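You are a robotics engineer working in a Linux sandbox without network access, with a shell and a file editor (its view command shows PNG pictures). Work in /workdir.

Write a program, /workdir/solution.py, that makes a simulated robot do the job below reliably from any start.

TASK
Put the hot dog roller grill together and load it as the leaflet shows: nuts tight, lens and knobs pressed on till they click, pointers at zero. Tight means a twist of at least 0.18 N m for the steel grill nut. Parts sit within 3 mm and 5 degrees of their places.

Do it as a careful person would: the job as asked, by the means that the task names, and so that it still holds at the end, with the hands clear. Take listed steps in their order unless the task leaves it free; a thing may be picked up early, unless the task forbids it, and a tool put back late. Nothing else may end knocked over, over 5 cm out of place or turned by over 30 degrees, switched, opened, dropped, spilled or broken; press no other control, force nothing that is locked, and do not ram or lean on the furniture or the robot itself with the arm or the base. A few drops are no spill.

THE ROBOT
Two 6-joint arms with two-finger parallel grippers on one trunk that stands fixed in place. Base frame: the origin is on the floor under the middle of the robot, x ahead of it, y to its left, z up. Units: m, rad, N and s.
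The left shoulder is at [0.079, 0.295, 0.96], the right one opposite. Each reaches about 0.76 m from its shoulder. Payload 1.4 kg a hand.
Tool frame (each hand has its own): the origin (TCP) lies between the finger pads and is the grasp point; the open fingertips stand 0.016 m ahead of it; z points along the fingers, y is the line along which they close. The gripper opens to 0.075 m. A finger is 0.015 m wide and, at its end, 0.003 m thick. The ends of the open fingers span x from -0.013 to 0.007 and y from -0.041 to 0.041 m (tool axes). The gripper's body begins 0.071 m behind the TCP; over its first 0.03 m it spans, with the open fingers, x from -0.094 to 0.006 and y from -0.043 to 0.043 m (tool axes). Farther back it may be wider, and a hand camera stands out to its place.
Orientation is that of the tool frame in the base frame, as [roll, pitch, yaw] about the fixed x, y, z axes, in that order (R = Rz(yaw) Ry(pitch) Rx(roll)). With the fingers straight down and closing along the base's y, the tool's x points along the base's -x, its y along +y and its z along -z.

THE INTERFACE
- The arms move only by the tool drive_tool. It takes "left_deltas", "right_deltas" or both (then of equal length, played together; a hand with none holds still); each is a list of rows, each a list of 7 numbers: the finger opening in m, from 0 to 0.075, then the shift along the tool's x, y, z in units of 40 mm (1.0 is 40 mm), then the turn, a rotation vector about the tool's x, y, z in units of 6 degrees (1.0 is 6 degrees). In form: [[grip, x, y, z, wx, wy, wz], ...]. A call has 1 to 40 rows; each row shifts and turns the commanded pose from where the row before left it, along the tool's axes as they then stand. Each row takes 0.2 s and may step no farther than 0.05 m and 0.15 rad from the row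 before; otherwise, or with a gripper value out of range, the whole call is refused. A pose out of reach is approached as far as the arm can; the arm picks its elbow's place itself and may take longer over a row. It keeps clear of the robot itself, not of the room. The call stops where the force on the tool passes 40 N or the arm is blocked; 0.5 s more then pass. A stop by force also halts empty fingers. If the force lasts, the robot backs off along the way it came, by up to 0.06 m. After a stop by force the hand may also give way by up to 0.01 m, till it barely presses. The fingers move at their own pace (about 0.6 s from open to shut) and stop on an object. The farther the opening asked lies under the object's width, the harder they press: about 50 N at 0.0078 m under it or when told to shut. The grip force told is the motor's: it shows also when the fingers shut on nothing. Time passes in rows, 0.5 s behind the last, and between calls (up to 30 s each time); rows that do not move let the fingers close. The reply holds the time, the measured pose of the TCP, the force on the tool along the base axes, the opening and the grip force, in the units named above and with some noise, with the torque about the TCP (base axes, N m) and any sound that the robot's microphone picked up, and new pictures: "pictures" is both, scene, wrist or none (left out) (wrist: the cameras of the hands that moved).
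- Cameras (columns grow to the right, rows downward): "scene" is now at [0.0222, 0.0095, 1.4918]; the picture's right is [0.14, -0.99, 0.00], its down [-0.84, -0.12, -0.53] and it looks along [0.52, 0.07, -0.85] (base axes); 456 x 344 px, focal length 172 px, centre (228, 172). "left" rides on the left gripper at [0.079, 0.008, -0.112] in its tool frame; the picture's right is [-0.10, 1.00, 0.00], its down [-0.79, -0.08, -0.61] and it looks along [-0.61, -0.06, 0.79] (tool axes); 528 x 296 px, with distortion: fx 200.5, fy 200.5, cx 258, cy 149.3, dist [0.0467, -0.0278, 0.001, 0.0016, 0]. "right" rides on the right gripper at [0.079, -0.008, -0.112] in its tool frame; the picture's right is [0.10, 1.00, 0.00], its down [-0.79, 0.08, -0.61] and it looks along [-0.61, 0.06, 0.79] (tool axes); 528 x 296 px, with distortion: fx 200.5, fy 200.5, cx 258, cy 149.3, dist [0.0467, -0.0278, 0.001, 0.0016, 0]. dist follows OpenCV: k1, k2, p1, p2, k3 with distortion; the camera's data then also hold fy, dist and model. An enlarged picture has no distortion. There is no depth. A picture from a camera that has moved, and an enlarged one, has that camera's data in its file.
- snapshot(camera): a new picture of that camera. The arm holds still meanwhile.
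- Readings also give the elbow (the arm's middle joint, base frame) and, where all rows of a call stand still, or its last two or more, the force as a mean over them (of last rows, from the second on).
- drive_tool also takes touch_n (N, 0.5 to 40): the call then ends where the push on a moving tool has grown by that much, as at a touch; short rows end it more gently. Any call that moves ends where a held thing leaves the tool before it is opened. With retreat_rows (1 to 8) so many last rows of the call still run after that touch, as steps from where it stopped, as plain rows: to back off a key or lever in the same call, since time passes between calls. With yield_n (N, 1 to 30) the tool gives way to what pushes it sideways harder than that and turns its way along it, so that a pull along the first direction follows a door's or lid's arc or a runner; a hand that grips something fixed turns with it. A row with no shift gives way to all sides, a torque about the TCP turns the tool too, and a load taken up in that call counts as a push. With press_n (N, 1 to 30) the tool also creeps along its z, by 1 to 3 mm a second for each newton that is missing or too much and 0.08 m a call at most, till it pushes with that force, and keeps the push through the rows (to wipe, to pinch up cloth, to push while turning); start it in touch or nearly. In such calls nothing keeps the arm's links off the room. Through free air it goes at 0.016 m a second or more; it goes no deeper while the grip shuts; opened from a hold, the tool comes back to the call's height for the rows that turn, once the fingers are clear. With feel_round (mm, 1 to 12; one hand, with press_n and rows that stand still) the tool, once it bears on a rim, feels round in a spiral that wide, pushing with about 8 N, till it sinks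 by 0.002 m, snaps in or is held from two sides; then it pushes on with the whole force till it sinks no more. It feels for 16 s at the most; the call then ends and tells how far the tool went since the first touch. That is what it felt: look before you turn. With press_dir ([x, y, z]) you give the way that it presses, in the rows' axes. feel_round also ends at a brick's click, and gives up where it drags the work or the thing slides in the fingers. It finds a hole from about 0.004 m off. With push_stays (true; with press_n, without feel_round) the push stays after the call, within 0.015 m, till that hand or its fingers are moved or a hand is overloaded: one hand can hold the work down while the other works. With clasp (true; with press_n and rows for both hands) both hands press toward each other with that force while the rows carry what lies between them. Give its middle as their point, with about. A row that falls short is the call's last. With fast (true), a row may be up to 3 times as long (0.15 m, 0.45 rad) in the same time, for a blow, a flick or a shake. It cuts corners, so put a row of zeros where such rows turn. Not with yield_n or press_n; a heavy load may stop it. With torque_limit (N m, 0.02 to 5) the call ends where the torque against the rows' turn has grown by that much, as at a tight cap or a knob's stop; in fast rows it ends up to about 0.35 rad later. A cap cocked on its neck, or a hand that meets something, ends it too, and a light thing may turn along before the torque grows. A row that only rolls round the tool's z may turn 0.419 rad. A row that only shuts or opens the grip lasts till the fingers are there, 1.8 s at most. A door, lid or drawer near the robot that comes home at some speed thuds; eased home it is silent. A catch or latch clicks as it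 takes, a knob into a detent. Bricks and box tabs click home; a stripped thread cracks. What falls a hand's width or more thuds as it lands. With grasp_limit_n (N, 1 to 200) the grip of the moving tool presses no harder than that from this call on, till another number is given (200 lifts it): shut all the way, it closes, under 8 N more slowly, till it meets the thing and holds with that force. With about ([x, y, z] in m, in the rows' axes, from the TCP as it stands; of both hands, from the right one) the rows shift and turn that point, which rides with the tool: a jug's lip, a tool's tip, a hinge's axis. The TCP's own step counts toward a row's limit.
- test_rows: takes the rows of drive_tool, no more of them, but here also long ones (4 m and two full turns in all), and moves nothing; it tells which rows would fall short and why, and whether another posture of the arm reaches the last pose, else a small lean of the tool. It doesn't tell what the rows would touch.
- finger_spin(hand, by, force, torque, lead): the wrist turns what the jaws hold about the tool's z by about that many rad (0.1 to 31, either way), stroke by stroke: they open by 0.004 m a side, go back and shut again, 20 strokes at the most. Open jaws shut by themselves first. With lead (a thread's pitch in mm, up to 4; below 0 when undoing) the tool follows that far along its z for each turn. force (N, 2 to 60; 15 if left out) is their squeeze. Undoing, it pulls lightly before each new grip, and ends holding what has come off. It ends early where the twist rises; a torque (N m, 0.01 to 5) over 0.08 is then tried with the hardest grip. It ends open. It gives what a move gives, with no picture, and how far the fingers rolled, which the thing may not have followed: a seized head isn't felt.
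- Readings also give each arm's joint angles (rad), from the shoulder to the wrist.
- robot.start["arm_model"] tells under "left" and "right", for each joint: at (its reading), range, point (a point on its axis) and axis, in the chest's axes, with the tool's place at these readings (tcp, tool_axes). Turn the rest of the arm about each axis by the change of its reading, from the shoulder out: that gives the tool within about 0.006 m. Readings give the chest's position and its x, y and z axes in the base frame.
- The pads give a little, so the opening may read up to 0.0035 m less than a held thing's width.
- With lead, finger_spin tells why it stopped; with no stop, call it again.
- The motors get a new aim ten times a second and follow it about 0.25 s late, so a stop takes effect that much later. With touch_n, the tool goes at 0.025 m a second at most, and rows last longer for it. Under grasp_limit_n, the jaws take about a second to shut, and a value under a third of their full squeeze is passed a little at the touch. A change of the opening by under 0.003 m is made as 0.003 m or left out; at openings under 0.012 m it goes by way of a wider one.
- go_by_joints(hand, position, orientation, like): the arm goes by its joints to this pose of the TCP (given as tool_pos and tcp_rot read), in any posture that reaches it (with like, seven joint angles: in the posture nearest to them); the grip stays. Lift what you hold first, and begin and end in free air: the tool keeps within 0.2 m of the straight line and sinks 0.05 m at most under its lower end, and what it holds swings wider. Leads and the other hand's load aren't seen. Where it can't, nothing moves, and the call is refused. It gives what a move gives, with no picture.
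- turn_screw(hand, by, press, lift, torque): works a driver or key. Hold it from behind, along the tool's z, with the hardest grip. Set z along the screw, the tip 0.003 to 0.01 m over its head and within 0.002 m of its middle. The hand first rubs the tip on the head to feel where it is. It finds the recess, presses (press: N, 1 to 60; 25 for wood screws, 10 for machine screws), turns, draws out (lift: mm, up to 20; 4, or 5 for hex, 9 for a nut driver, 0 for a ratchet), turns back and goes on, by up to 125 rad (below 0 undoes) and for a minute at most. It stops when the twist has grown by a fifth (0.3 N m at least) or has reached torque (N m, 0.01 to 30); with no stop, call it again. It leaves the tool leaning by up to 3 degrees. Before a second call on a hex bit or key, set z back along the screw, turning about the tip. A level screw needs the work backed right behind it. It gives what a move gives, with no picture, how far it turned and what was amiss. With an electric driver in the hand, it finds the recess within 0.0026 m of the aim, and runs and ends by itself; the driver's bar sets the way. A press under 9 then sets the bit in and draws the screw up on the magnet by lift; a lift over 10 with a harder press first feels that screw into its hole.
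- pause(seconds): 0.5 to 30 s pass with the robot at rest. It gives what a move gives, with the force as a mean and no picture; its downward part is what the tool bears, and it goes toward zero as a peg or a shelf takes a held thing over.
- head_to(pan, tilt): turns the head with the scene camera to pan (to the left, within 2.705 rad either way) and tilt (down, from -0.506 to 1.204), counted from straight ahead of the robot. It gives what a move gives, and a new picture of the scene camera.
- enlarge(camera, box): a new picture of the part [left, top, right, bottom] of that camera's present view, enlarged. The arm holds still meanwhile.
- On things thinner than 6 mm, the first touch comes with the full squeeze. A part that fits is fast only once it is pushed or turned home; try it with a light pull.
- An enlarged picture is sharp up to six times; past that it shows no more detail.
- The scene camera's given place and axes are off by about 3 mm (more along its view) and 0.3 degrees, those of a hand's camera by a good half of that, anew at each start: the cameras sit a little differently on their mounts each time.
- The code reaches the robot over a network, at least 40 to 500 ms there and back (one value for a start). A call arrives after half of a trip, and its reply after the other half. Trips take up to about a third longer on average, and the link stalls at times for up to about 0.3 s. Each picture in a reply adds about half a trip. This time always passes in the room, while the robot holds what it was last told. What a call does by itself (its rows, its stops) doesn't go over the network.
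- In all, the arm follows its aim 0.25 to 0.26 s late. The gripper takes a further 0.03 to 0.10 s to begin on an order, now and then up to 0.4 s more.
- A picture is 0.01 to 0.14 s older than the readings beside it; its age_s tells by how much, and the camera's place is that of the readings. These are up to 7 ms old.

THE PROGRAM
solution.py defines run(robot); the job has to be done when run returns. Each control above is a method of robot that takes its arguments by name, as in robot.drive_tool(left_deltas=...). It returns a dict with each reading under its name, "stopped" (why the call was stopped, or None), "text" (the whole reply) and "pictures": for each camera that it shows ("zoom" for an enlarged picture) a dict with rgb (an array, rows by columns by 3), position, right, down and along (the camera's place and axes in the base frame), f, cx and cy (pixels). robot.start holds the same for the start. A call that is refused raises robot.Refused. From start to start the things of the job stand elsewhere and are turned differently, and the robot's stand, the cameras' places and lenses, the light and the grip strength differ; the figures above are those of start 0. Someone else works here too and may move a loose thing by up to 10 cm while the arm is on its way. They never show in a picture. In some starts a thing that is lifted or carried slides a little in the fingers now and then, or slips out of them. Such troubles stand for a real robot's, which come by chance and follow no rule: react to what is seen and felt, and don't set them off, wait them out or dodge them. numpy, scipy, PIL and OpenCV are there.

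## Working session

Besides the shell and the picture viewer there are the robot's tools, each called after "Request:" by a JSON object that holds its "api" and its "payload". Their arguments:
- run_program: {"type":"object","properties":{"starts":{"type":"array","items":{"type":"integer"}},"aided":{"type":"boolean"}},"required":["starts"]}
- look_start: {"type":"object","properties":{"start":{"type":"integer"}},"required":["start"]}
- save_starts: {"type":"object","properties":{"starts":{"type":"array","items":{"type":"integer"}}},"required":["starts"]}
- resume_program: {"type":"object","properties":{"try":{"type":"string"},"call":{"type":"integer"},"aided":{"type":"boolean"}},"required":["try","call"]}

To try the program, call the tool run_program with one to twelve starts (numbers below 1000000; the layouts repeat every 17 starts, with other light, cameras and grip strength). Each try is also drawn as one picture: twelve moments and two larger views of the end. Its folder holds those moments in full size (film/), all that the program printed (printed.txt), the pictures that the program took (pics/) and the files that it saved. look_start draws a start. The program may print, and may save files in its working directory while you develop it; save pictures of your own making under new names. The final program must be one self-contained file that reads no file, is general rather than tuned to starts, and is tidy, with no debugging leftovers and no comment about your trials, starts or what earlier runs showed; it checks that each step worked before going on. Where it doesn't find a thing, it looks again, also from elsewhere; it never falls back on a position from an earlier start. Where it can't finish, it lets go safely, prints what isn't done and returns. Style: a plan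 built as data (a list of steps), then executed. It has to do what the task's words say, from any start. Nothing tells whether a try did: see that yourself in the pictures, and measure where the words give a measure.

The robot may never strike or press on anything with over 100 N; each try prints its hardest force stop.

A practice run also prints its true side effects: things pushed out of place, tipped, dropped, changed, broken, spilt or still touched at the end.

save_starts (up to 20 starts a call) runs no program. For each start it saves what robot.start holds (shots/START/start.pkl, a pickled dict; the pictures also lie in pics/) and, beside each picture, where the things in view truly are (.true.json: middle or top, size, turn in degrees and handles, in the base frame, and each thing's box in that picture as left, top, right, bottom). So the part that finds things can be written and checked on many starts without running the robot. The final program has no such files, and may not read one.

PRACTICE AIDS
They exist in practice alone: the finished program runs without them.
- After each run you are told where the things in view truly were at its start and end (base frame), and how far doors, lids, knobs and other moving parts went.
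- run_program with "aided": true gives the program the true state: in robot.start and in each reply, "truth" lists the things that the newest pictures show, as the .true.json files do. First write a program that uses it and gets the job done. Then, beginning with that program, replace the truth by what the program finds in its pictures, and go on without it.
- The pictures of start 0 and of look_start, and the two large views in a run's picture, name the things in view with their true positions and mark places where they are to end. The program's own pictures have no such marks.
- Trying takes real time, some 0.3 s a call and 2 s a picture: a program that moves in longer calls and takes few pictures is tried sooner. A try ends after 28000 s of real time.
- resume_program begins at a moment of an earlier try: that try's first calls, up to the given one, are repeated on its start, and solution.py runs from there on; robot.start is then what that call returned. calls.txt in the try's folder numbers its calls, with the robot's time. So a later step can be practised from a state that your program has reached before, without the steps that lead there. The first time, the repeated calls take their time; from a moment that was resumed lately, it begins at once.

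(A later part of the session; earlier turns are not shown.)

```bash
cd /workdir && sed -n 280,372p src/j_job.py; cat src/k_plan.py
```

```text
        spoilt = norm(change[:3]) > 0.015 or norm(change[3:]) > 15 * DEG or arm.solve(tool)[1] < 3 * MM
        if spoilt and not any(other.held for other in self.arms):
            raise Replan(f"the {thing.kind.name} lies otherwise")
        return tool

    def pull(self, pull):
        arm, thing = pull.arm, pull.thing
        start, before = self.approach(arm, thing, pull.start, 0), thing.T
        arm.settle(arm.above(start, 0.016), 1.5, 3, 2, 3)
        arm.settle(start, 2.5, 2, 3, 2)
        for share in (0.33, 0.67, 1):
            miss = arm.move(shifted(start, share * pull.way), 0.005, push=-pull.push * EZ)
            arm.correct(miss * (1, 1, 1, 0, 0, 0), 0.5)
        arm.move(shifted(start, pull.way), 0.005)
        arm.relax()
        arm.move(shifted(arm.tool(), 0.03 * EZ - 0.004 * unit(pull.way)))
        thing.T = pull.end
        found = self.find_again(thing)
        if found and norm(offset(before, found.T)[:3]) < norm(offset(before, pull.end)[:3]) / 4:
            self.scene.vain += [start] * 4

    def take_hold(self, grasp):
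        """Shut the fingers on a thing where it lies."""
        arm, thing, kind = grasp.arm, grasp.thing, grasp.thing.kind
        opening = self.scene.opening_for(arm, arm.solve(grasp.tool)[0], thing) if thing.astray else thing.opening() * MM
        tool = self.approach(arm, thing, grasp.tool, opening)
        self.scene.vain.append(tool)
        arm.correct(arm.move(arm.above(tool, 0.02)))
        for higher in np.add((0, 2.5), thing.astray * kind.shallower) * MM:
            arm.settle(shifted(tool, higher * EZ), 1.5, 1.2, 1.0, 3 if thing.astray else 5)
            miss = offset(np.eye(4), inv(tool) @ arm.tool()) * (1, 0, 1, 0, 1, 0)
            if norm(miss[:3]) > 0.006 + higher:
                raise Trouble(f"the fingers don't get down to the {kind.name}")
            arm.jaws(0, grasp_limit_n=kind.squeeze)
            if arm.width < (kind.width + 3) * MM:
                break
            arm.jaws(opening)
        if not arm.grips(kind):
            thing.misses += 2
            raise Trouble(f"the fingers missed the {kind.name}")
        self.scene.vain.pop()
        arm.held, arm.sounds, thing.placed = thing, "", False
        arm.set_grip(inv(grasp.hold @ nudged(np.eye(4), miss)), spread((1, 0.6, 1), (1.5, 2, 1.5)))

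    def pick(self, grasp, giver=None):
        """Take a thing up from where it lies, or from the other hand."""
        arm, thing = grasp.arm, grasp.thing
        self.take_hold(grasp)
        if giver:
            self.release(giver)
            self.travel(giver, PARKED)
        arm.lead, height = np.zeros(6), 0.035 + thing.astray * thing.kind.entry * MM / 2
        arm.move(arm.above(arm.tool(), height), 0.008)
        thing.astray = thing.fast = False
        self.see_held(arm)

    def relay(self, relay):
        giver, thing = relay.first.arm, relay.first.thing
        self.pick(relay.first)
        if not relay.in_air:
            self.set_down(giver, relay.tool @ inv(relay.first.hold))
            return None if relay.second else self.find_again(thing)
        self.travel_to(giver, relay.tool)
        self.see_held(giver)
        thing.doubt = spread(3, 1.5)
        with self.scene.supposing(thing, giver.load(), giver.shape()):
            grasp = plan_grasp(self.scene, thing, relay.second)
            if not grasp:
                raise Trouble(f"the other hand can't take the {thing.kind.name} over")
            self.pick(grasp, giver)

    # -- putting it down

    def goal_for(self, arm, home):
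        """Among the load's poses at home that look alike, the best for the arm; None if it reaches none."""
        tool, cost = rate_drops(self.scene, arm, arm.held, home, inv(arm.in_hand())[None], least=1, brushing=20)
        return nearest_twin(arm.held.kind, home, tool[0] @ arm.in_hand()) if np.isfinite(cost[0]) else None

    def set_down(self, arm, place):
        def over(height):
            return arm.above(place @ inv(arm.in_hand()), height * MM)

        thing = arm.held
        self.travel_to(arm, over(35))
        with suppress(Trouble):
            self.see_held(arm)
        arm.settle(over(24), 1.5, 3, 1.5, 2)
        self.lower(arm, over, 22, 0)
        self.release(arm)
        thing.T = shifted(place, (thing.T - place)[:3, 3] * (1, 1, 0))
        thing.doubt = resting(thing.kind, thing.T, 3, 2)

    def lay_aside(self, arm, for_good=False):
# ---------------------------------------------------------------- the plan

@dataclass
class Step:
    """Put a part of a kind at a place in the grill's frame (mm, degrees), and fasten it."""
    name: str
    kind: Kind
    place: tuple
    fasten: str = ""  # the method of Job that fastens it
    drop: float = 0  # how far over its place it is aimed at


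def make_plan():
    sides = ("left", 1), ("right", -1)
    return [
        Step("drip pan", PAN, (BED_X, 0, DECK_Z, 90)),
        *[Step(f"roller {i + 1}", ROLLER, (x, 0, AXLE_Z, 90)) for i, x in enumerate(SLOT_XS[::-1])],
        *[Step(f"{side} axle cover", COVER, (BED_X, j * STUD_Y, WALL_Z, 0)) for side, j in sides],
        *[Step(f"{side} nut", NUT, (BED_X, j * STUD_Y, WALL_Z + COVER_HEIGHT, 0), "tighten") for side, j in sides],
        Step("lens", LENS, (SHAFT_X, 0, DECK_Z, 0), "press"),
        *[Step(f"{side} knob", KNOB, (SHAFT_X, j * SHAFT_Y, DECK_Z, 0), "press") for side, j in sides],
        Step("splash guard", GUARD, (BRACKET_X, 0, DECK_Z + 2, 90)),
        *[Step(f"wiener {i + 1}", WIENER, (x - 15, 0, 90.7, 90), "centre", 5) for i, x in enumerate(SLOT_XS[:0:-1])],
    ]


def run(robot):
    job, plan = Job(robot), make_plan()
    try:
        job.survey()
        while plan:
            job.carry_out(plan[0])
            plan.pop(0)
        print("The grill is put together and loaded.")
    except (Trouble, robot.Refused) as trouble:
        print(f"Stopped: {trouble}. Not done: {', '.join(step.name for step in plan)}.")
    finally:
        job.withdraw()
```

```bash
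cd /workdir && cat src/i_scene.py
```

```text
# ---------------------------------------------------------------- the scene

NEIGHBOURS = neighbours_shape()


@dataclass(eq=False)
class Thing:
    kind: Kind
    T: np.ndarray
    doubt: np.ndarray  # covariance of T
    placed: bool = False
    astray: bool = False  # it lies on the grill, but not as it should
    fast: bool = False  # it has snapped onto its post
    misses: int = 0  # how often a hand has not found it where it seemed to be
    blocks: int = 0  # how often it has not gone into its place
    slides: int = 0  # how often it has had to be slid
    unsure: bool = False  # it may have fallen over, and no hand has had a close look yet

    def fallen(self):
        return bool(self.kind.falls) and self.T[2, 2] < UPRIGHT

    def opening(self):
        """The opening (mm) at which the fingers come down around it."""
        return self.kind.width + (5 if self.astray else 2 * self.kind.play)


class Scene:
    """Where everything is believed to be."""

    def __init__(self, grill, leaflet):
        self.grill, self.leaflet, self.things = grill, leaflet, []
        self.mistakes, self.vain = [], []  # where things were wrongly seen; poses at which a hand has failed
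        self.fixtures = [(LEAFLET, leaflet), (NEIGHBOURS, leaflet)]
        self.daring = 0  # by how many mm a plan may cut into the margins around the hand

    def loose(self, kind):
        """The things of a kind that are still to be placed; one that is astray or fallen comes before all others."""
        things = [thing for thing in self.things if thing.kind is kind and not thing.placed]
        return [thing for thing in things if thing.astray] or [thing for thing in things if thing.fallen()] or things

    def stands(self, kind):
        """The places in which things of a kind were laid out."""
        return [T for shape, T in self.fixtures if shape is kind.stand]

    def move_grill(self, T):
        for thing in self.things:
            if thing.placed or thing.astray:
                thing.T = T @ inv(self.grill) @ thing.T
        self.grill = T

    def solids(self, but=()):
        things = [(thing.kind.shape, thing.T) for thing in self.things if thing not in but]
        return [(GRILL, self.grill), *self.fixtures, *things]

    def screens(self, but=(), margin=0.5 * MM):
        """All that stands on the table and may hide something, except for the given things and shapes."""
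        return [(shape, T, margin) for shape, T in self.solids(but) if shape not in but]

    @contextmanager
    def supposing(self, thing, T, *shapes):
        """For a while, the thing lies at T and further shapes are in the way."""
        before = thing.T, self.fixtures
        thing.T, self.fixtures = T, self.fixtures + [(shape, np.eye(4)) for shape in shapes]
        try:
            yield
        finally:
            thing.T, self.fixtures = before

    def gap(self, points, most, but=()):
        """For each set of points, its least distance from the table and from all that stands on it."""
        flat = points.reshape(-1, 3)
        gaps = np.minimum(flat[:, 2] - TABLE_Z + MM, most)
        for shape, T in self.solids(but):
            corners = apply(T, np.concatenate(shape.corners))
            near = np.flatnonzero(flat[:, 2] < corners[:, 2].max() + most)
            gaps[near] = np.minimum(gaps[near], shape.gap(apply(inv(T), flat[near]), most))
        return gaps.reshape(points.shape[:-1]).min(axis=-1, initial=most)

    def room(self, thing, poses, most):
        """The room beside a thing at each of many poses on the table."""
        return self.gap(apply(shifted(poses, most * EZ), thing.kind.shape.surface()), most, [thing])

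    def clearance(self, arm, q, opening, most=0.008, but=()):
        """The room around the arm and what it holds, at each set of joint readings."""
        elbow, wrist, tool = (arm.base(arm.x) @ T for T in links(arm.side, q + arm.x[arm.JOINTS] + arm.x[arm.PLAY]))
        parts = [(apply(tool, finger_points(opening)), 0), (apply(tool, body_points(opening)), 0.008),
                 (np.linspace(elbow[:, :3, 3], wrist[:, :3, 3], 6, axis=1), 0.045)]
        if arm.held and arm.held not in but:
            parts.append((apply(tool @ arm.in_hand(), arm.held.kind.shape.surface()), 0))
        return np.min([self.gap(points, most + bulk, [arm.held, *but]) - bulk for points, bulk in parts], axis=0)

    def opening_for(self, arm, q, thing):
        """The widest of the openings at which the fingers around a thing have the most room."""
        openings = (thing.kind.width + np.linspace(5, 2 * thing.kind.play, 6)) * MM
        rooms = np.array([self.clearance(arm, q[None], opening, 0.003, [thing])[0] for opening in openings])
        return openings[rooms > rooms.max() - 0.5 * MM][-1]

    def spots(self, but=()):
        """Points on the table, 3 mm apart, where nothing known stands."""
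        x, y = np.arange(-0.338, 0.19, 0.003), np.arange(-0.53, 0.53, 0.003)
        spots = apply(self.leaflet, np.c_[tuple(grid(x, y, [0]))])
        for shape, T in self.solids()[:2]:
            spots = spots[shape.gap(apply(inv(T), spots + 0.02 * EZ), 0.01) > 0.005]
        for T in self.mistakes:
            spots = spots[norm((spots - T[:3, 3])[:, :2]) > 0.008]
        for thing in self.things:
            spots = spots if thing in but else spots[~covered(thing.kind, thing.T, spots)]
        return spots

    def places(self, thing, near):
        """Poses on the table, around a point, at which a thing would lie clear of all else."""
        x, y, yaw = grid(*[np.arange(-0.18, 0.181, 0.015)] * 2, np.arange(0, thing.kind.period or 1, 15) * DEG)
        places = at(x + near[0], y + near[1], TABLE_Z + thing.kind.lie()[2, 3]) @ turn(EZ, yaw)
        places = places[(inv(self.leaflet) @ places)[:, 0, 3] > thing.kind.face[0] * MM - 0.34]
        corners = apply(shifted(places, 0.008 * EZ), np.concatenate(thing.kind.shape.corners)[:8])
        places = places[self.gap(corners, 0.008, [thing]) > 0.006]
        return places[self.room(thing, places, 0.008) > 0.006]


# ---------------------------------------------------------------- planning

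def route(scene, arm, goal):
    """A way in joint space to the goal that draws the arm up and in as far as it needs to stay clear."""
    ends = np.array([arm.q, goal])
    drawn_in = (READY - ends) * (0, 1, 1, 1, 1, 0)
    best = None
    for shares in itertools.product((0, 0.2, 0.45, 0.8), repeat=2):
        if best and sum(shares) > best[0]:
            continue
        path = np.array([ends[0], *(ends + drawn_in * np.array(shares)[:, None]), ends[1]])
        q = np.concatenate([np.linspace(a, b, n, endpoint=False) for a, b, n in zip(path, path[1:], (4, 22, 4))])
        tools = forward(arm.side, np.r_[ends, q])[:, :3, 3]
        wanted = np.minimum(0.035, 0.004 + 0.3 * norm(tools[2:, None] - tools[:2]).min(axis=1))
        short = (wanted - scene.clearance(arm, q, max(arm.opening, arm.width), 0.035)).clip(0)
        cost = sum(shares) + ((short / 0.005) ** 2).sum()
        if not best or cost < best[0]:
            best = cost, path[1:]
    return best[1]


def rate_tools(scene, arm, tools, opening, lift, but=(), least=4, brushing=np.inf):
    """The cost of bringing the open hand down to each of many poses; infinite out of reach.

    The arm has to have least mm of its range left; brushing is the cost of a finger's touching something.
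    """
    flat = tools.reshape(-1, 4, 4)
    q, room = arm.solve(flat)
    room = np.minimum(room, arm.solve(shifted(flat, lift * MM * EZ))[1] + 0.003) / MM
    costs = np.full(len(flat), np.inf)
    rows = np.flatnonzero(room > least)
    rows = rows[off_body(arm.side, q[rows])]
    for part in np.array_split(rows, len(rows) // 300 + 1) if len(rows) else ():
        clear = scene.clearance(arm, q[part], opening * MM, but=but) / MM
        costs[part] = 0.1 * (6 - clear).clip(0) ** 2 + 25 / room[part]
        costs[part] += np.where(clear > 0.3 - scene.daring, 0, brushing)
        costs[part] += ((q[part, 2] - Arm.TIGHT_BEND).clip(0) / (6 * DEG)) ** 2
        for vain in scene.vain:
            costs[part] += 7 * np.exp(-norm(offset(vain, flat[part]) / np.repeat((0.02, 25 * DEG), 3)) ** 2)
    return costs.reshape(tools.shape[:-2])


def lean(tools):
    """How far (degrees) the line between the fingers is from level."""
    return np.abs(np.arcsin(tools[..., 2, 1].clip(-1, 1))) / DEG


def cheapest(tools, costs):
    """For each hold (the last axis of costs), its best pose of the tool and the cost of that."""
    tools, costs = tools.reshape(-1, *tools.shape[-3:]), costs.reshape(-1, costs.shape[-1])
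    best = costs.argmin(axis=0), np.arange(costs.shape[1])
    return tools[best], costs[best]


def rate_drops(scene, arm, thing, home, holds, **limits):
    """For each hold, the best pose of the tool with the thing at home, and its cost."""
    kind, held = thing.kind, arm.held
    tools = home @ kind.twins[:, None] @ holds
    with scene.supposing(thing, home):
        arm.held = None
        costs = rate_tools(scene, arm, tools, kind.width + 5, kind.entry + 8, **limits)
        arm.held = held
    return cheapest(tools, costs + (lean(tools) / 25) ** 2)


def rate_picks(scene, arm, thing, holds):
    """For each hold, the best pose of the tool on the thing where it lies, and its cost."""
    kind = thing.kind
    pads = pose(p=apply(holds, [(0, 0, 0.01)])[:, 0])
    gripped = thing.T @ kind.twins[:, None, None] @ pads @ kind.twists[:, None] @ inv(pads)
    tools = gripped @ holds
    costs = rate_tools(scene, arm, tools, thing.opening(), 20, brushing=10 if thing.astray else np.inf)
    costs += (lean(tools) / 20) ** 2
    costs += (norm(offset(np.eye(4), kind.twists))[:, None] / (15 * DEG)) ** 2
    twisted = np.isfinite(costs) & (norm(offset(np.eye(4), kind.twists)) > DEG)[:, None]
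    costs[twisted] += np.where(scene.room(thing, gripped[twisted], 5 * MM) > 0, 0, np.inf)
    return cheapest(tools, costs)


def short_of_middle(holds):
    """How far each hold lies from the middle of the thing, toward the side from which the hand comes."""
    return np.einsum("ij,ij->i", holds[:, :3, 3], unit(holds[:, :3, 0] * (1, 1, 0)))


def rate_holds(holds):
    """Holds near the middle of a thing and from above are the surer ones."""
    return (short_of_middle(holds) / 0.04) ** 2 + (np.arccos(-holds[:, 2, 2]) / (35 * DEG)) ** 2


@dataclass
class Choice:
    """The holds among which an arm may choose, and what each costs."""
    arm: Arm
    holds: np.ndarray
    costs: np.ndarray

    def best(self, count, outer=False):
        """The cheapest holds; with outer, those that leave room for a second hand come first."""
        order = np.argsort(self.costs - 100 * outer * short_of_middle(self.holds))
        order = order[:min(count, np.isfinite(self.costs).sum())]
        return Choice(self.arm, self.holds[order], self.costs[order])

    def reach(self, kind, poses):
        """For each pose of a thing, the room that is left in the arm's range at the easiest of the holds."""
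        return np.array([self.arm.solve(T @ kind.twins[:, None] @ self.holds)[1].max() for T in poses])


@dataclass
class Grasp:
    arm: Arm
    thing: Thing
    hold: np.ndarray
    tool: np.ndarray
    cost: float


@dataclass
class Relay:
    """One hand takes a thing as it can and brings it to a place, where the next takes it as it should."""
    first: Grasp
    tool: np.ndarray
    second: Choice
    in_air: bool
    cost: float


@dataclass
class Pull:
    """A shut fingertip comes down at the tool pose start and draws a thing along by the shift way, to the pose end."""
    arm: Arm
    thing: Thing
    start: np.ndarray
    way: np.ndarray
    push: float
    end: np.ndarray
    cost: float


def least(plans):
    """The cheapest of the plans that can be carried out, or None."""
    return min([plan for plan in plans if plan and np.isfinite(plan.cost)], key=lambda plan: plan.cost, default=None)


def final_holds(scene, arm, thing, home):
    """The holds with which an arm can put a thing at home."""
    holds = thing.kind.holds
    return Choice(arm, holds, rate_holds(holds) + rate_drops(scene, arm, thing, home, holds)[1]).best(160)


def plan_grasp(scene, thing, choice):
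    if not len(choice.holds):
        return None
    tools, costs = rate_picks(scene, choice.arm, thing, choice.holds)
    i = (costs + choice.costs).argmin()
    return least([Grasp(choice.arm, thing, choice.holds[i], tools[i], costs[i] + choice.costs[i])])


def plan_relay(scene, giver, thing, second, in_air):
    """The best way to set a thing down elsewhere on the table, or to pass it from hand to hand in the air."""
    kind = thing.kind
    if not len(second.holds) or (giver is second.arm if in_air else kind.stand):
        return None
    first = Choice(giver, kind.holds, rate_picks(scene, giver, thing, kind.holds)[1] + rate_holds(kind.holds))
    first, taker = first.best(12 if in_air else 40, in_air), second.best(20, in_air)
    if not len(first.holds):
        return None
    x, y, yaw = grid((0.34, 0.4), (-0.06, 0, 0.06), (-20, 0, 20))
    places = at(x, y, TABLE_Z + 0.18) @ turn(EZ, (90 + yaw) * DEG) if in_air else scene.places(thing, thing.T[:, 3])
    reach = np.minimum(first.reach(kind, places), taker.reach(kind, places))
    order = np.argsort(norm(places[:, :2, 3] - thing.T[:2, 3]) - 15 * np.minimum(reach, 0.03))
    relays = []
    for place in places[order[reach[order] > 0.004][:40]]:
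        tools, costs = rate_drops(scene, giver, thing, place, first.holds)
        for i in np.argsort(costs + first.costs)[:4 if in_air else 1]:
            if np.isfinite(costs[i]):
                hand = [arm_shape(giver.side, inverse(giver.side, tools[i])[0], kind.width * MM)] * in_air
                with scene.supposing(thing, place, *hand):
                    grasp = plan_grasp(scene, thing, taker)
                if grasp:
                    grasp, cost = plan_grasp(scene, thing, Choice(giver, first.holds[[i]], first.costs[[i]])), grasp.cost
                    relays.append(Relay(grasp, tools[i], second, in_air, first.costs[i] + costs[i] + cost))
        if len(relays) > 11:
            break
    return least(relays)


def rate_upright_tools(scene, arm, thing, poses, holds):
    """For each hold, the best pose of the tool, from above, on a thing at any of the poses; and its cost."""
    tools = poses[:, None] @ holds
    costs, fair = np.full(tools.shape[:2], np.inf), (lean(tools) < 5) & (tools[..., 2, 2] < -0.55)
    costs[fair] = rate_tools(scene, arm, tools[fair], thing.opening(), 20, [thing])
    return cheapest(tools, costs + (lean(tools) / 4) ** 2 + (1 + tools[..., 2, 2]) ** 2 * 10)


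def turnings(scene, arm, thing, lies):
    """For each lie, the best way to take a fallen thing and to set it down so nearby, or None."""
    angle, depth = grid(np.arange(-180, 180, 5), (0, 3, 6))
    holds = at(z=thing.kind.waist * MM) @ turn(EY, angle * DEG) @ FINGERS_DOWN @ at(z=(depth - TIP_Z) * MM)
    picks, costs = rate_upright_tools(scene, arm, thing, thing.T @ ALL_ROUND, holds)
    able = np.isfinite(costs)
    holds, picks, costs = holds[able], picks[able], (costs + (6 - depth) / 3)[able]
    places = scene.places(thing, thing.T[:, 3])
    places = places[np.argsort(norm(places[:, :2, 3] - thing.T[:2, 3]) - 20 * scene.room(thing, places, 0.02))[:90:15]]
    for lie in lies if len(holds) and len(places) else ():
        poses = (places[:, None] @ at(z=MM) @ lie).reshape(-1, 4, 4)
        drops, more = rate_upright_tools(scene, arm, thing, np.r_[poses, poses @ turn(EZ, np.pi)], holds)
        i = (costs + more).argmin()
        yield least([Relay(Grasp(arm, thing, holds[i], picks[i], 0), drops[i], None, False, costs[i] + more[i])])


def plan_righting(scene, arms, thing):
    """The best way to stand a fallen thing up; or else to lay it so that it can be, or to move its neighbour away."""
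    def stand_up():
        lies = [ALL_ROUND[::2] @ thing.kind.lie(askew) for askew in (0, 10, 20, 30)]
        relays = [replace(relay, cost=relay.cost + 3 * i) for arm in arms
                  for i, relay in enumerate(turnings(scene, arm, thing, lies)) if relay]
        return least(relays)

    def on_side():
        lies = ALL_ROUND[::3, None] @ [thing.kind.lie(angle) for angle in (90, 100)]
        relays = [relay for arm in arms for relay in turnings(scene, arm, thing, lies) if relay]
        for relay in sorted(relays, key=lambda relay: relay.cost):
            with scene.supposing(thing, relay.tool @ inv(relay.first.hold)):
                if stand_up():
                    return relay
        return None

    def make_room():
        near = [other for other in scene.things if other.kind.falls and not (other.placed or other.fallen())
                and norm(offset(other.T, thing.T)[:2]) < 0.05]
        return least(relay for other in near for arm in arms
                     for relay in turnings(scene, arm, other, [ALL_ROUND[::3] @ other.kind.lie()]))

    return stand_up() or on_side() or make_room()


def fingertip_poses(arm, point, tilts, turns):
    """Poses of the shut hand, tilted away from the shoulder, with its lowest corner on a point; and their costs."""
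    side, tilt, roll = grid((-25, 0, 25), tilts, turns)
    toward = np.arctan2(*(point - shoulder(arm.side))[1::-1])
    tools = turn(EZ, toward + side * DEG) @ FINGERS_DOWN @ turn(EY, -tilt * DEG) @ turn(EZ, roll * DEG)
    corners = apply(tools, finger_points(0)[:20])
    lowest = corners[np.arange(len(tools)), corners[..., 2].argmin(axis=1)]
    return shifted(tools, point - lowest), (tilt / 45) ** 4 + (side / 40) ** 2


def drawn(T, catch, way, radius):
    """The poses that a thing passes as it slides on the table, caught at a point of its own and drawn along way."""
    poses, step = [T], way / 8
    for _ in range(8):
        r = T[:3, :3] @ catch
        shift = (radius ** 2 * step + (r @ step) * r) / (radius ** 2 + r @ r)
        T = nudged(T, np.r_[shift, np.cross(r, shift) / radius ** 2])
        poses.append(T)
    return np.array(poses)


def ways_to_draw(arm, thing):
    """Where a fingertip comes down, its way, how hard it presses on top (0 at an edge) and the poses that result."""
    kind, radius = thing.kind, 0.62 * np.hypot(*thing.kind.face[:2]) * MM
    for (*catch, x, y), slant, far in itertools.product(kind.catches, (-15, 0, 15), (0.02, 0.035, 0.05, 0.07, 0.1)):
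        point, inward = apply(thing.T, catch), thing.T[:3, :3] @ (x, y, 0)
        way = far * apply(turn(EZ, slant * DEG), inward if x or y else unit((shoulder(arm.side) - point) * (1, 1, 0)))
        poses = drawn(thing.T, np.multiply(catch, (1, 1, 0)), way, radius)
        if not (x or y):
            yield point, way, 4, poses
        elif poses[-1, :3, :3] @ (x, y, 0) @ way > np.cos(30 * DEG) * far:
            yield point - 0.01 * unit(way), way + 0.008 * unit(way), 0, poses


def plan_pull(scene, arm, thing, final):
    """The pull after which a thing is best to take, or else the one that brings it nearest."""
    kind, options, pulls = thing.kind, [], []
    anyhow = Choice(arm, kind.holds, rate_holds(kind.holds) + 10)
    tilted = Choice(arm, kind.holds, np.abs(np.arccos(-kind.holds[:, 2, 2]) - 35 * DEG)).best(30)

    def ease(T):
        return np.mean([min(choice.reach(kind, [T])[0], 0.025) for choice in (final, tilted) if len(choice.holds)])

    for point, way, push, poses in ways_to_draw(arm, thing):
        options.append((10 * norm(way) + 3 * push - 150 * ease(poses[-1]), point, way, push, poses))
    for cost, point, way, push, poses in sorted(options, key=lambda option: option[0]):
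        room = scene.room(thing, poses[1:], 5 * MM).min()
        if room < min(MM, scene.room(thing, poses[:1], 5 * MM)[0]):
            continue
        turns = (-60, -45, -30, 30, 45, 60) if push else (-90, -60, 0, 60, 90)
        tools, costs = fingertip_poses(arm, point, np.arange(20, 66, 5), turns)
        for shift in (0 * way, way):
            costs = costs + rate_tools(scene, arm, shifted(tools, shift), 0, 15, [thing]) / 2
        if np.isfinite(costs.min()):
            with scene.supposing(thing, poses[-1]):
                grasp = plan_grasp(scene, thing, final) or plan_grasp(scene, thing, anyhow)
            cost += costs.min() - room / (3 * MM) + (grasp.cost if grasp else 40) / 2
            if grasp or ease(poses[-1]) > ease(thing.T) + 5 * MM:
                pulls.append(Pull(arm, thing, tools[costs.argmin()], way, push, poses[-1], cost))
        if len(pulls) == 16:
            break
    return least(pulls)


def plan_fetch(scene, arms, things, home, lenience):
    """The next thing to do to get one of the things into a hand that can put it at home."""
    if things[0].fallen():
        return plan_righting(scene, arms, things[0])
    finals = [final_holds(scene, arm, things[0], home) for arm in arms]
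    allowed = min(final.costs.min(initial=np.inf) for final in finals) + lenience
    grasp = least(plan_grasp(scene, thing, final) for thing in things for final in finals)
    if grasp and grasp.cost < allowed + 8:
        return grasp
    if things[0].astray:
        return grasp
    ways = list(itertools.product(things, arms, finals))
    relay = least(plan_relay(scene, arm, thing, final, False) for thing, arm, final in ways)
    if not relay and not grasp:
        relay = least(plan_relay(scene, arm, thing, final, True) for thing, arm, final in ways)
    if relay and relay.cost < allowed + 20:
        return relay
    return least(plan_pull(scene, arm, thing, final) for thing, arm, final in ways if arm is final.arm) or grasp or relay


def plan_press(scene, arm, thing, top):
    """The pose at which an arm's shut fingertips best press on the top of a thing."""
    tools, costs = fingertip_poses(arm, top, (15, 20, 25), [0])
    costs = costs * 10 + rate_tools(scene, arm, tools, 0, 20, [thing]) + 3 * (not arm.calibrated)
    return Grasp(arm, thing, None, tools[costs.argmin()], costs.min() + norm(arm.tool()[:3, 3] - top))


def plan_strokes(scene, arm, nut):
    """The longest clockwise stroke about a nut's axis that the hand can make, as poses of the tool."""
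    tilt, yaw = np.arange(10, 41, 5), np.arange(56, -57, -8)
    toward = np.arctan2(*(nut.T[:3, 3] - shoulder(arm.side))[1::-1]) / DEG
    tools = at(*nut.T[:3, 3]) @ pinch((0, 0, 12), toward + yaw, tilt[:, None], 5)
    able = np.isfinite(rate_tools(scene, arm, tools, 50, 10, [nut], 9))
    runs = [list(run) for row in zip(tools, able) for ok, run in itertools.groupby(zip(*row), lambda p: p[1]) if ok]
    return np.array([tool for tool, _ in max(runs, key=len, default=[])])
```

```bash
cd /workdir && cat src/f_kinds.py src/c_kit.py
```

```text
# ---------------------------------------------------------------- the kinds of parts, and finding them

TABLE_Z = 0.74
UPRIGHT = np.cos(30 * DEG)
GRILL, LEAFLET = grill_shape(), leaflet_shape()

# Ranges of brightness, green to red and blue to red, each as a multiple of the table's.
BLACK = (0.05, 0.62), (1.02, 1.5), (1.22, 2.6)
STEEL = (0.55, 2.0), (0.9, 1.5), (1.15, 2.3)
MEAT = (0.85, 2.0), (0.45, 0.82), (0.15, 0.8)
AMBER = (0.95, 2.0), (0.68, 1.1), (0.0, 0.7)


def pinches(xs, y, z, depth, tilts, yaws=(0,)):
    """Grasps at points along a part's x, with the fingers depth below z (mm, degrees)."""
    x, yaw, tilt = grid(xs, yaws, tilts)
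    return pinch((x, y, z), yaw, tilt, depth)


def rolls(angles):
    return (turn(EZ, [[0], [np.pi]]) @ turn(EX, np.asarray(angles) * DEG)).reshape(-1, 4, 4)


def twists(yaws, leans):
    yaw, lean = grid(yaws, leans)
    return turn(EZ, yaw * DEG) @ turn(EX, lean * DEG)


def catches(length, width, outward, top=()):
    """Points (x, y, z) where a fingertip can catch a rectangle, and the way (x, y) that it then moves them, if fixed."""
    sides = [(x * length, j * width, 6, 0, j) for x in np.arange(-0.8, 0.9, 0.2) for j in SIGNS]
    ends = [(j * length, y * width, 6, j, 0) for y in ((-0.6, 0, 0.6) if width > 30 else [0]) for j in SIGNS]
    tops = [(x * length, 0, z, 0, 0) for x in np.linspace(-0.72, 0.72, 5) for z in top]
    return np.array(sides + ends + tops) * (MM, MM, MM, outward, outward)


@dataclass(eq=False)
class Kind:
    """A kind of part. Sizes are in mm, angles in degrees, forces in N."""
    name: str
    count: int
    shape: Shape
    colour: tuple
    face: tuple  # half the length and width of the face that shows from above, and its height
    period: float  # the turn about the upright after which it looks the same; 0 if it is round
    holds: np.ndarray  # poses of the tool on it
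    twins: np.ndarray  # turns that leave it the same
    width: float  # between the fingers
    play: float  # room between each finger and the part as they come
    entry: float  # how high over its place it first meets the grill; 0 if it is let go over its place
    weight: float
    proud: float = 0  # how high over its place it rests until it is fastened
    shallower: float = 0  # how much higher the fingers have to take it on the grill
    squeeze: float = 200
    plain: float = 0.52  # the least share of its edges that a picture of it shows
    slack: float = 0  # how far it can slide either way along its length, between the grill's walls
    leeway: float = 2.8  # how far off its place it may seem to be, once it is put there
    stand: Shape = None  # what it is laid out on
    rest: float = 0  # height of its origin over the table, as it is laid out
    twists: np.ndarray = field(default_factory=lambda: np.eye(4)[None])  # turns that closing fingers may give it
    catches: np.ndarray = ()
    falls: tuple = ()  # the angles by which a small round part may come to lie tipped over
    waist: float = 0  # the height at which the fingers then take it

    def lie(self, angle=0):
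        """Its pose as it rests on level ground at the origin, tipped by the angle."""
        T = turn(EY, angle * DEG) @ at(z=-self.waist * MM)
        return pose(T[:3, :3], (T[0, 3], 0, T[2, 3] - apply(T, np.concatenate(self.shape.corners))[:, 2].min()))


TILTS = np.r_[-30:10:10, 10:46:5]
ALL_ROUND = turn(EZ, np.arange(0, 360, 10) * DEG)
PAN = Kind("drip pan", 1, pan_shape(), BLACK, face=(86, 65, 16), period=180,
           holds=np.r_[pinches(np.arange(-75, 76, 15), -64.25, 16, 9.5, TILTS, (0, 180)),
                       turn(EZ, 90 * DEG) @ pinches(np.arange(-54, 55, 18), -85.25, 16, 9.5, TILTS, (0, 180))],
           twins=rolls([0]), width=2, play=10, entry=40, weight=1.4, shallower=3.5, plain=0.46, slack=4,
           leeway=5, twists=twists((0, -12, 12), (0, 8, 16)), catches=catches(84, 63, 1))
ROLLER = Kind("roller", 5, roller_shape(), STEEL, face=(88, 11, 0), period=180,
              holds=pinches((-32, -24), 0, 0, 7, TILTS), twins=rolls(np.arange(-48, 49, 6)), width=22, play=7,
              entry=17, weight=1.3, plain=0.36, stand=rack_shape(), rest=20)
COVER = Kind("axle cover", 2, cover_shape(), BLACK, face=(76, 20, 8), period=180,
             holds=pinches(np.arange(-68, 65, 8), 0, 12, 8.5, TILTS), twins=rolls([0]), width=40, play=16, entry=26,
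             weight=0.8, twists=twists(np.arange(-30, 31, 6), [0]), catches=catches(76, 20, -1, [COVER_HEIGHT]))
NUT = Kind("nut", 2, nut_shape(), STEEL, face=(14, 14, 15), period=0, holds=pinches([0], 0, 12, 6, TILTS),
           twins=ALL_ROUND, width=29.5, play=7, entry=14, weight=0.4, proud=6, plain=0.42, leeway=4,
           falls=(45, 90, 180), waist=12)
LENS = Kind("lens", 1, lens_shape(), AMBER, face=(10, 10, 9), period=0, holds=pinches([0], 0, 6, 2.5, TILTS),
            twins=ALL_ROUND, width=21, play=7, entry=9, weight=0.05, proud=1, falls=(115, 180), waist=6)
KNOB = Kind("knob", 2, knob_shape(), BLACK, face=(15, 15, 12), period=0,
            holds=pinches([0], 0, 12, 7, TILTS, np.arange(0, 360, 10)), twins=np.eye(4)[None], width=29.5, play=7,
            entry=12, weight=0.15, proud=1.5, plain=0.45, falls=(90, 180), waist=11)
GUARD = Kind("splash guard", 1, guard_shape(), STEEL, face=(90, 4, 71), period=180,
             holds=pinches(np.arange(-70, 71, 10), 0, 76, 13, TILTS), twins=rolls([0]), width=6, play=12, entry=30,
             weight=1.0, plain=0.36, stand=holder_shape(), rest=4)
WIENER = Kind("wiener", 4, wiener_shape(), MEAT, face=(73, 10, 0), period=180,
              holds=pinches((-40, -20, -10), 0, 0, 4, TILTS), twins=rolls(np.arange(-42, 43, 6)), width=20, play=6,
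              entry=0, weight=0.45, squeeze=4, plain=0.4, stand=tray_shape(), rest=16)
KINDS = PAN, WIENER, COVER, ROLLER, NUT, KNOB, LENS, GUARD


def nearest_twin(kind, T, near):
    """Among the poses at which a thing looks as it does at T, the nearest to another pose."""
    return T @ kind.twins[norm(offset(T @ kind.twins, near)[:, 3:]).argmin()]


def colour_mask(view, colour):
    rgb = cv2.blur(view.rgb, (3, 3)).astype(np.float32) + 1
    traits = np.dstack([rgb[..., 0], rgb[..., 1] / rgb[..., 0], rgb[..., 2] / rgb[..., 0]])
    wood = (rgb[..., 0] > 90) & (np.abs(traits[..., 1:] - (0.76, 0.48)) < 0.11).all(axis=2)
    low, high = np.array(colour).T * np.median(traits[wood], axis=0)
    return cv2.GaussianBlur(((traits > low) & (traits < high)).all(axis=2).astype(np.float32), (0, 0), 2)


def propose(kind, view, spots, screens):
    """For each spot that it may rest on, the pose at which the kind's colour and edges fit best, and how well."""
    mask = colour_mask(view, kind.colour)
    length, width, height = kind.face
    tops = spots[::2] + (kind.rest + height) * MM * EZ
    for pixel in view.project(tops[view.hidden(tops, screens)]).astype(int).tolist():
        cv2.circle(mask, pixel, 4, 0.4, -1)
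    face = np.c_[tuple(grid(np.linspace(-0.8, 0.8, 5) * (length - 3), np.array([-0.5, 0.5]) * width, [height]))] * MM

    def tint(poses, probes):
        u, v = np.clip(np.rint(view.project(apply(poses, probes))), 0, view.size - 1).astype(int).T
        return mask[v, u].mean(axis=0)

    poses = shifted(pose(p=spots), kind.rest * MM * EZ)
    poses = poses[tint(poses, face * (10 / length, 1, 1)) > 0.35]
    blocks = np.unique(poses[:, :2, 3] // 0.15, axis=0, return_inverse=True)[1].ravel()
    turns = turn(EZ, np.arange(0, kind.period or 1, 3) * DEG)
    scores = np.zeros((len(turns), len(poses)))
    for score, T in zip(scores, turns):
        tints = tint(poses @ T, face)
        for block in np.unique(blocks[tints > 0.55]):
            chosen = (blocks == block) & (tints > 0.55)
            edges = rate_poses(kind.shape, poses[chosen] @ T, [view], reach=3, spacing=length / 6)
            score[chosen] = edges * np.sqrt(tints[chosen])
    return poses @ turns[scores.argmax(axis=0)], scores.max(axis=0)


def covered(kind, T, spots):
    """Which spots on the table lie under a thing of this kind at T, or close to it."""
    return (np.abs(apply(inv(level(T, 0)), spots)[:, :2]) < np.add(kind.face[:2], 14) * MM).all(axis=1)


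def pointing(kind, view, T):
    """The turn about its own axis that takes a knob at T to where its pointer shows. Other things need none."""
    if kind is not KNOB or T[2, 2] < UPRIGHT:
        return np.eye(4)
    angles = np.arange(360) * DEG
    bar = np.c_[tuple(grid(np.arange(5, 11.6, 0.5), (-0.8, 0, 0.8), [22.1]))] * MM
    bright = view.sample(view.image[..., 0], view.project(apply(T @ turn(EZ, angles), bar))).mean(axis=1)
    if bright.max() < np.median(bright) + 45:
        return np.eye(4)
    weights = (2 * bright - bright.max() - np.median(bright)).clip(0) * (np.cos(angles - angles[bright.argmax()]) > 0.9)
    return turn(EZ, np.angle(weights @ np.exp(1j * angles)))


def search(kind, view, spots, screens, count, stands=()):
    """The poses of up to count things of the kind at some of the spots. Those in a row or a known stand are likelier."""
    poses, scores = propose(kind, view, spots, screens)
    found = []
    for _ in range(count + 7 if kind.stand else count + 4):
        if np.any(scores > 0.2):
            T, score = poses[scores.argmax()], scores.max()
            scores[covered(kind, T, poses[:, :3, 3])] = 0
            fit = locate(kind.shape, T, resting(kind, T, 4, 2), [view], screens, samples=600)
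            found.append((fit.share * score ** 0.5 * (fit.count > 8), fit.T @ pointing(kind, view, fit.T)))
    if kind.stand:
        row = stands or [T for rating, T in found if rating > 0.3]
        mates = [sum(in_row(T, other) for other in row) for _, T in found]
        found = [(rating + (0.08 if n > max(mates) / 2 else -0.04), T) for (rating, T), n in zip(found, mates)]
    return [T for rating, T in sorted(found, key=lambda f: -f[0])[:count] if rating > (0.28 if kind.period else 0.38)]


def novelties(view, before, spots, screens):
    """The few spots at which something small stands out from the table in a view, but not in an earlier one."""
    now, then = (np.log(cv2.GaussianBlur(v.rgb.astype(np.float32), (0, 0), 1) + 20) for v in (view, before))
    changed = norm(now - then - np.median(now - then, axis=(0, 1)))
    odd = norm(now - np.log(cv2.medianBlur(view.rgb, 61) + 20.0))
    mask = cv2.GaussianBlur((np.minimum(changed, odd) / 0.4).clip(0, 1).astype(np.float32), (0, 0), 9)
    spots, found = spots[::3], []
    u, v = view.project(spots + 0.012 * EZ).clip(0, view.size - 1).astype(int).T
    scores = mask[v, u] * ~view.hidden(spots + 0.012 * EZ, screens)
    while scores.max() > 0.25 and len(found) < 5:
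        found.append(spots[scores.argmax()])
        scores[norm(spots - found[-1]) < 0.035] = 0
    return found


def find_lie(kind, spot, views, screens):
    """The best fit to close views of a small thing that lies near a spot, upright or fallen over."""
    fits = []
    for _ in range(2):
        for angle in (0, *kind.falls):
            for T in at(*spot) @ ALL_ROUND[::3 if angle % 180 else 36] @ kind.lie(angle):
                fits.append(locate(kind.shape, T, resting(kind, T, 7, 4), views, screens, samples=600))
        best = max(fits, key=lambda fit: fit.share * min(fit.count, 100))
        spot = np.r_[apply(best.T, kind.waist * MM * EZ)[:2], TABLE_Z]
    return best


def in_row(T, other):
    """Whether two long things lie side by side, as in one stand."""
    between = inv(T) @ other
    return abs(between[0, 3]) < 0.018 and abs(between[1, 3]) < 0.215 and abs(between[1, 0]) < 0.09


def resting(kind, T, shift_mm, turn_deg):
    """Covariance of the pose of a thing that lies on the table or in its stand."""
    if kind.falls and abs(T[2, 2]) < UPRIGHT:
        return spread((shift_mm, shift_mm, 1.2), (4, 4, 4 * turn_deg))
    turns = 2.5 if kind is GUARD else 0.3, 0.3, turn_deg if kind.period else 0.01
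    return spread((shift_mm, shift_mm, 0.4), turns, T)


# ---------------------------------------------------------------- the kit (mm; x away from the user, y to the left)

BED_X, DECK_Z, WALL_Z, AXLE_Z = 26.5, 45, 85, 76
SLOT_XS = BED_X + 30 * np.arange(-2, 3)
STUD_Y, STUD_Z, PIN_X = 112, 111, 55
SHAFT_X, SHAFT_Y, SHAFT_Z, LAMP_Z = -87.5, 55, 57, 54
BRACKET_X, BRACKET_Z = -59.5, 75
COVER_HEIGHT = 12


def grill_shape():
    s = Shape()
    r = 4
    x, y, heights = 107.5 - r, 132 - r, (6 + r, DECK_Z - r)
    s.solid([(i * (x + a * r), j * (y + b * r), z + k * c * r)
             for i in SIGNS for j in SIGNS for z, k in zip(heights, (-1, 1))
             for a, b, c in ((1, 0, 0), (0, 1, 0), (0, 0, 1), (.7, .7, 0), (.7, 0, .7), (0, .7, .7))])
    for i, z in itertools.product(SIGNS, heights):
        s.outline((i * x, -y, z), (i * x, y, z), r).outline((-x, i * y, z), (x, i * y, z), r)
    for i, j in itertools.product(SIGNS, SIGNS):
        s.outline((i * x, j * y, heights[0]), (i * x, j * y, heights[1]), r)
    lamp = (SHAFT_X, 0, DECK_Z), (SHAFT_X, 0, LAMP_Z)
    s.rod(*lamp, 5).ring(lamp[0], 5).ring(lamp[1], 5)
    for j in SIGNS:
        a, b = BED_X + j * 67, BED_X + j * 71
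        s.box((a, b), (-85, 85), (DECK_Z, 50), False)
        s.line((a, -85, 50), (b, -85, 50), (b, 85, 50), (a, 85, 50), (a, -85, 50))
        a, b = BED_X - 76, BED_X + 76
        s.box((a, b), (j * 104.1, j * 132), (DECK_Z, WALL_Z - 0.3))
        s.box((a, b), (j * 90, j * 104.1), (DECK_Z, 72), False)
        s.line((a, j * 90, 72), (a, j * 90, DECK_Z), (b, j * 90, DECK_Z), (b, j * 90, 72))
        for k in range(-3, 3):
            p, q = max(BED_X + 30 * k + 4.6, a), min(BED_X + 30 * k + 25.4, b)
            tooth = [(p, 72), (p, 80), (p + 3, WALL_Z), (q - 3, WALL_Z), (q, 80), (q, 72)]
            face = [(u, j * 90, w) for u, w in tooth]
            s.prism(face, (0, j * 14, 0), False).line(*face, *[(q + 9.2, j * 90, 72)] * (k < 2))
            for u, w in tooth[2:4]:
                s.line((u, j * 90, w), (u, j * 104, w))
        for u, top in ((BED_X, STUD_Z), (BED_X - PIN_X, 95), (BED_X + PIN_X, 95)):
            s.rod((u, j * STUD_Y, WALL_Z), (u, j * STUD_Y, top - 1), 3).ring((u, j * STUD_Y, top), 2)
        foot, neck, top = ((SHAFT_X, j * SHAFT_Y, z) for z in (DECK_Z, SHAFT_Z - 1, SHAFT_Z))
        s.rod(foot, neck, 4).ring(neck, 4).ring(top, 3)
        s.box((BRACKET_X - 6.7, BRACKET_X + 6.7), (j * 80.2, j * 95.8), (DECK_Z, BRACKET_Z - 0.2))
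        s.line(*[(BRACKET_X + u, j * v, BRACKET_Z - 0.2) for u, v in ((-2.7, 80), (-2.7, 91), (2.7, 91), (2.7, 80))])
    return s


def pan_shape():
    s = Shape().box((-82, 82), (-61, 61), (0, 2), False)
    for j in SIGNS:
        s.box((-83, 83), (j * 63.5, j * 64.6), (3.8, 14.9), False)
        s.box((j * 84.5, j * 85.6), (-62, 62), (3.8, 14.9), False)
        for r, z, up, out in ((1.1, 14.9, EZ, 0), (3.8, 3.8, -EZ, j)):
            s.outline((-80, j * (65 - r), z), (80, j * (65 - r), z), r, up + out * EY)
            s.outline((j * (86 - r), -59, z), (j * (86 - r), 59, z), r, up + out * EX)
    return s


def roller_shape():
    s = Shape().rod((-87.3, 0, 0), (87.3, 0, 0), 10.9)
    for j in SIGNS:
        s.rod((j * 88.3, 0, 0), (j * 102, 0, 0), 3.95)
        for x, radius in ((87.3, 10.9), (88.3, 9.9), (102, 3.95), (103, 2.95)):
            s.ring((j * x, 0, 0), radius, EX)
    return s


def cover_shape():
    s = Shape().box((-76, 76), (-20, 20), (0, COVER_HEIGHT))
    for x in (-PIN_X, 0, PIN_X):
        s.ring((x, 0, COVER_HEIGHT), 3.5)
    return s


def nut_shape():
    s = Shape().outline((0, 0, 7.2), (0, 0, 16.8), 14.6).drum((0, 0, 6.2), (0, 0, 18), 14.25, 14)
    s.outline((0, 0, 1), (0, 0, 6), 9).drum((0, 0, 0), (0, 0, 6.2), 8, 8.6)
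    for z, radius in ((0, 4.25), (0, 8), (6.2, 14.25), (18, 14), (18, 3.25)):
        s.ring((0, 0, z), radius)
    return s


def lens_shape():
    s = Shape().rod((0, 0, 0.9), (0, 0, 10.4), 10.65).ball((0, 0, 10.4), 10.65, EZ)
    s.drum((0, 0, 10.4), (0, 0, 17.6), 10.3, 7.5).drum((0, 0, 17.6), (0, 0, 19), 7.5, 2)
    return s.ring((0, 0, 0.9), 10.65).ring((0, 0, 0.9), 5.25)


def knob_shape():
    s = Shape().rod((0, 0, 0.8), (0, 0, 10.5), 14.8).rod((0, 0, 10.5), (0, 0, 19.85), 14.4)
    s.drum((0, 0, 19.85), (0, 0, 22), 14.4, 12.4)
    for z, radius in ((0.8, 14.8), (19.85, 14.4), (22, 12.4)):
        s.ring((0, 0, z), radius)
    return s


def guard_shape():
    return Shape().box((-90, 90), (-2, 2), (0, 66)).box((-90, 90), (-2.9, 2.9), (66, 76))


def wiener_shape():
    s = Shape().rod((-65, 0, 0), (65, 0, 0), 9.8)
    for j in SIGNS:
        s.ball((j * 65, 0, 0), 9.8, j * EX).drum((j * 65, 0, 0), (j * 73, 0, 0), 9.5, 5)
    return s


def leaflet_shape():
    """The leaflet on its plinth, and the wall behind it."""
    s = Shape().line((0, -210, 76), (0, 210, 76), (153, 210, 335), (153, -210, 335), (0, -210, 76))
    s.prism([(0, -210, 76), (153, -210, 335), (190, -210, 335), (190, -210, 76)], (0, 420, 0), False)
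    return s.box((0, 190), (-189, 189), (0, 76), False).box((190, 240), (-900, 900), (0, 600), False)


def neighbours_shape():
    """The room left to whatever stands beside the work, in the leaflet's frame."""
    return Shape().box((-370, 190), (520, 900), (0, 110), False).box((-370, 190), (-900, -510), (0, 170), False)


def rack_shape():
    """The piece of the rack under one roller, in the roller's frame."""
    s = Shape().box((-89, 89), (-25, 25), (-20, -14), False)
    for j in SIGNS:
        s.box((j * 89, j * 104), (-25, 25), (-20, 1), False)
    return s


def tray_shape():
    """The piece of the tray under one wiener, in the wiener's frame."""
    return Shape().box((-85, 85), (-25, 25), (-16, -10), False)


def holder_shape():
    return Shape().box((-56, 56), (-19, 19), (-4, 18), False)


# ---------------------------------------------------------------- the hand (mm, in the tool frame)

TIP_Z = 16
FINGER_CUTS = [(TIP_Z, -6.5, 3.0), (5, -15, 4.6), (-5, -23, 6.2), (-20, -37, 11), (-40, -58, 19), (-56, -94, 23),
               (-72, -94, 25)]  # height, back edge, thickness


def hand_shape(opening):
    s, half = Shape(), opening / MM / 2
    for j, piece in itertools.product(SIGNS, zip(FINGER_CUTS, FINGER_CUTS[1:])):
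        s.solid([(x, j * (half + y), z) for z, back, thick in piece for x in (back, 7) for y in (0, thick)])
    return s.box((-94, 7), (-43, 43), (-88, -68), False).drum((-43.7, 0, -88), (-43.7, 0, -200), 30)


def finger_outlines(opening):
    """The outlines of the fingers as the hand's camera sees them."""
    s, half = Shape(), opening / MM / 2
    outer = [(7, 17.3, -35), (7, 10.85, -20), (7, 5.9, -5), (7, 4.5, 5), (7, 2.5, TIP_Z)]
    inner = [(7, 0, TIP_Z), (-4.6, 0, TIP_Z), (-11.8, 0, 8), (-18.4, 0, 0), (-24.6, 0, -10), (-35.1, 0, -25)]
    for j in SIGNS:
        s.line(*[(x, j * (half + y), z) for x, y, z in outer + inner])
    return s


def finger_points(opening):
    """Points all over the lower part of the fingers."""
    heights, backs, thicks = np.array(FINGER_CUTS[::-1], float).T
    z, u, v, j = grid((16, 13, 10, 7, 3, -1, -6, -12, -19, -27, -36), np.linspace(0, 1, 5), (0, 1), SIGNS)
    x = 7 + u * (np.interp(z, heights, backs) - 7)
    return np.c_[x, j * (opening / MM / 2 + v * np.interp(z, heights, thicks)), z] * MM


def body_points(opening):
    """Points on the rest of the hand: the roots of the fingers, the body, the camera and the wrist."""
    root = opening / MM / 2 + 22
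    parts = [grid(np.linspace(-70, 7, 6), np.linspace(-root, root, 5), [-48]),
             grid(np.linspace(-94, 7, 7), np.linspace(-1, 1, 7) * max(45, root), (-66, -100)),
             grid((20, 40, 60), (-15, 15), [-105]), grid((70, 94), (-22, 0, 22), (-99, -128)),
             grid((-78, -44, -10), (-34, 0, 34), (-130, -165, -200))]
    return np.concatenate([np.c_[tuple(p)] for p in parts]) * MM
```

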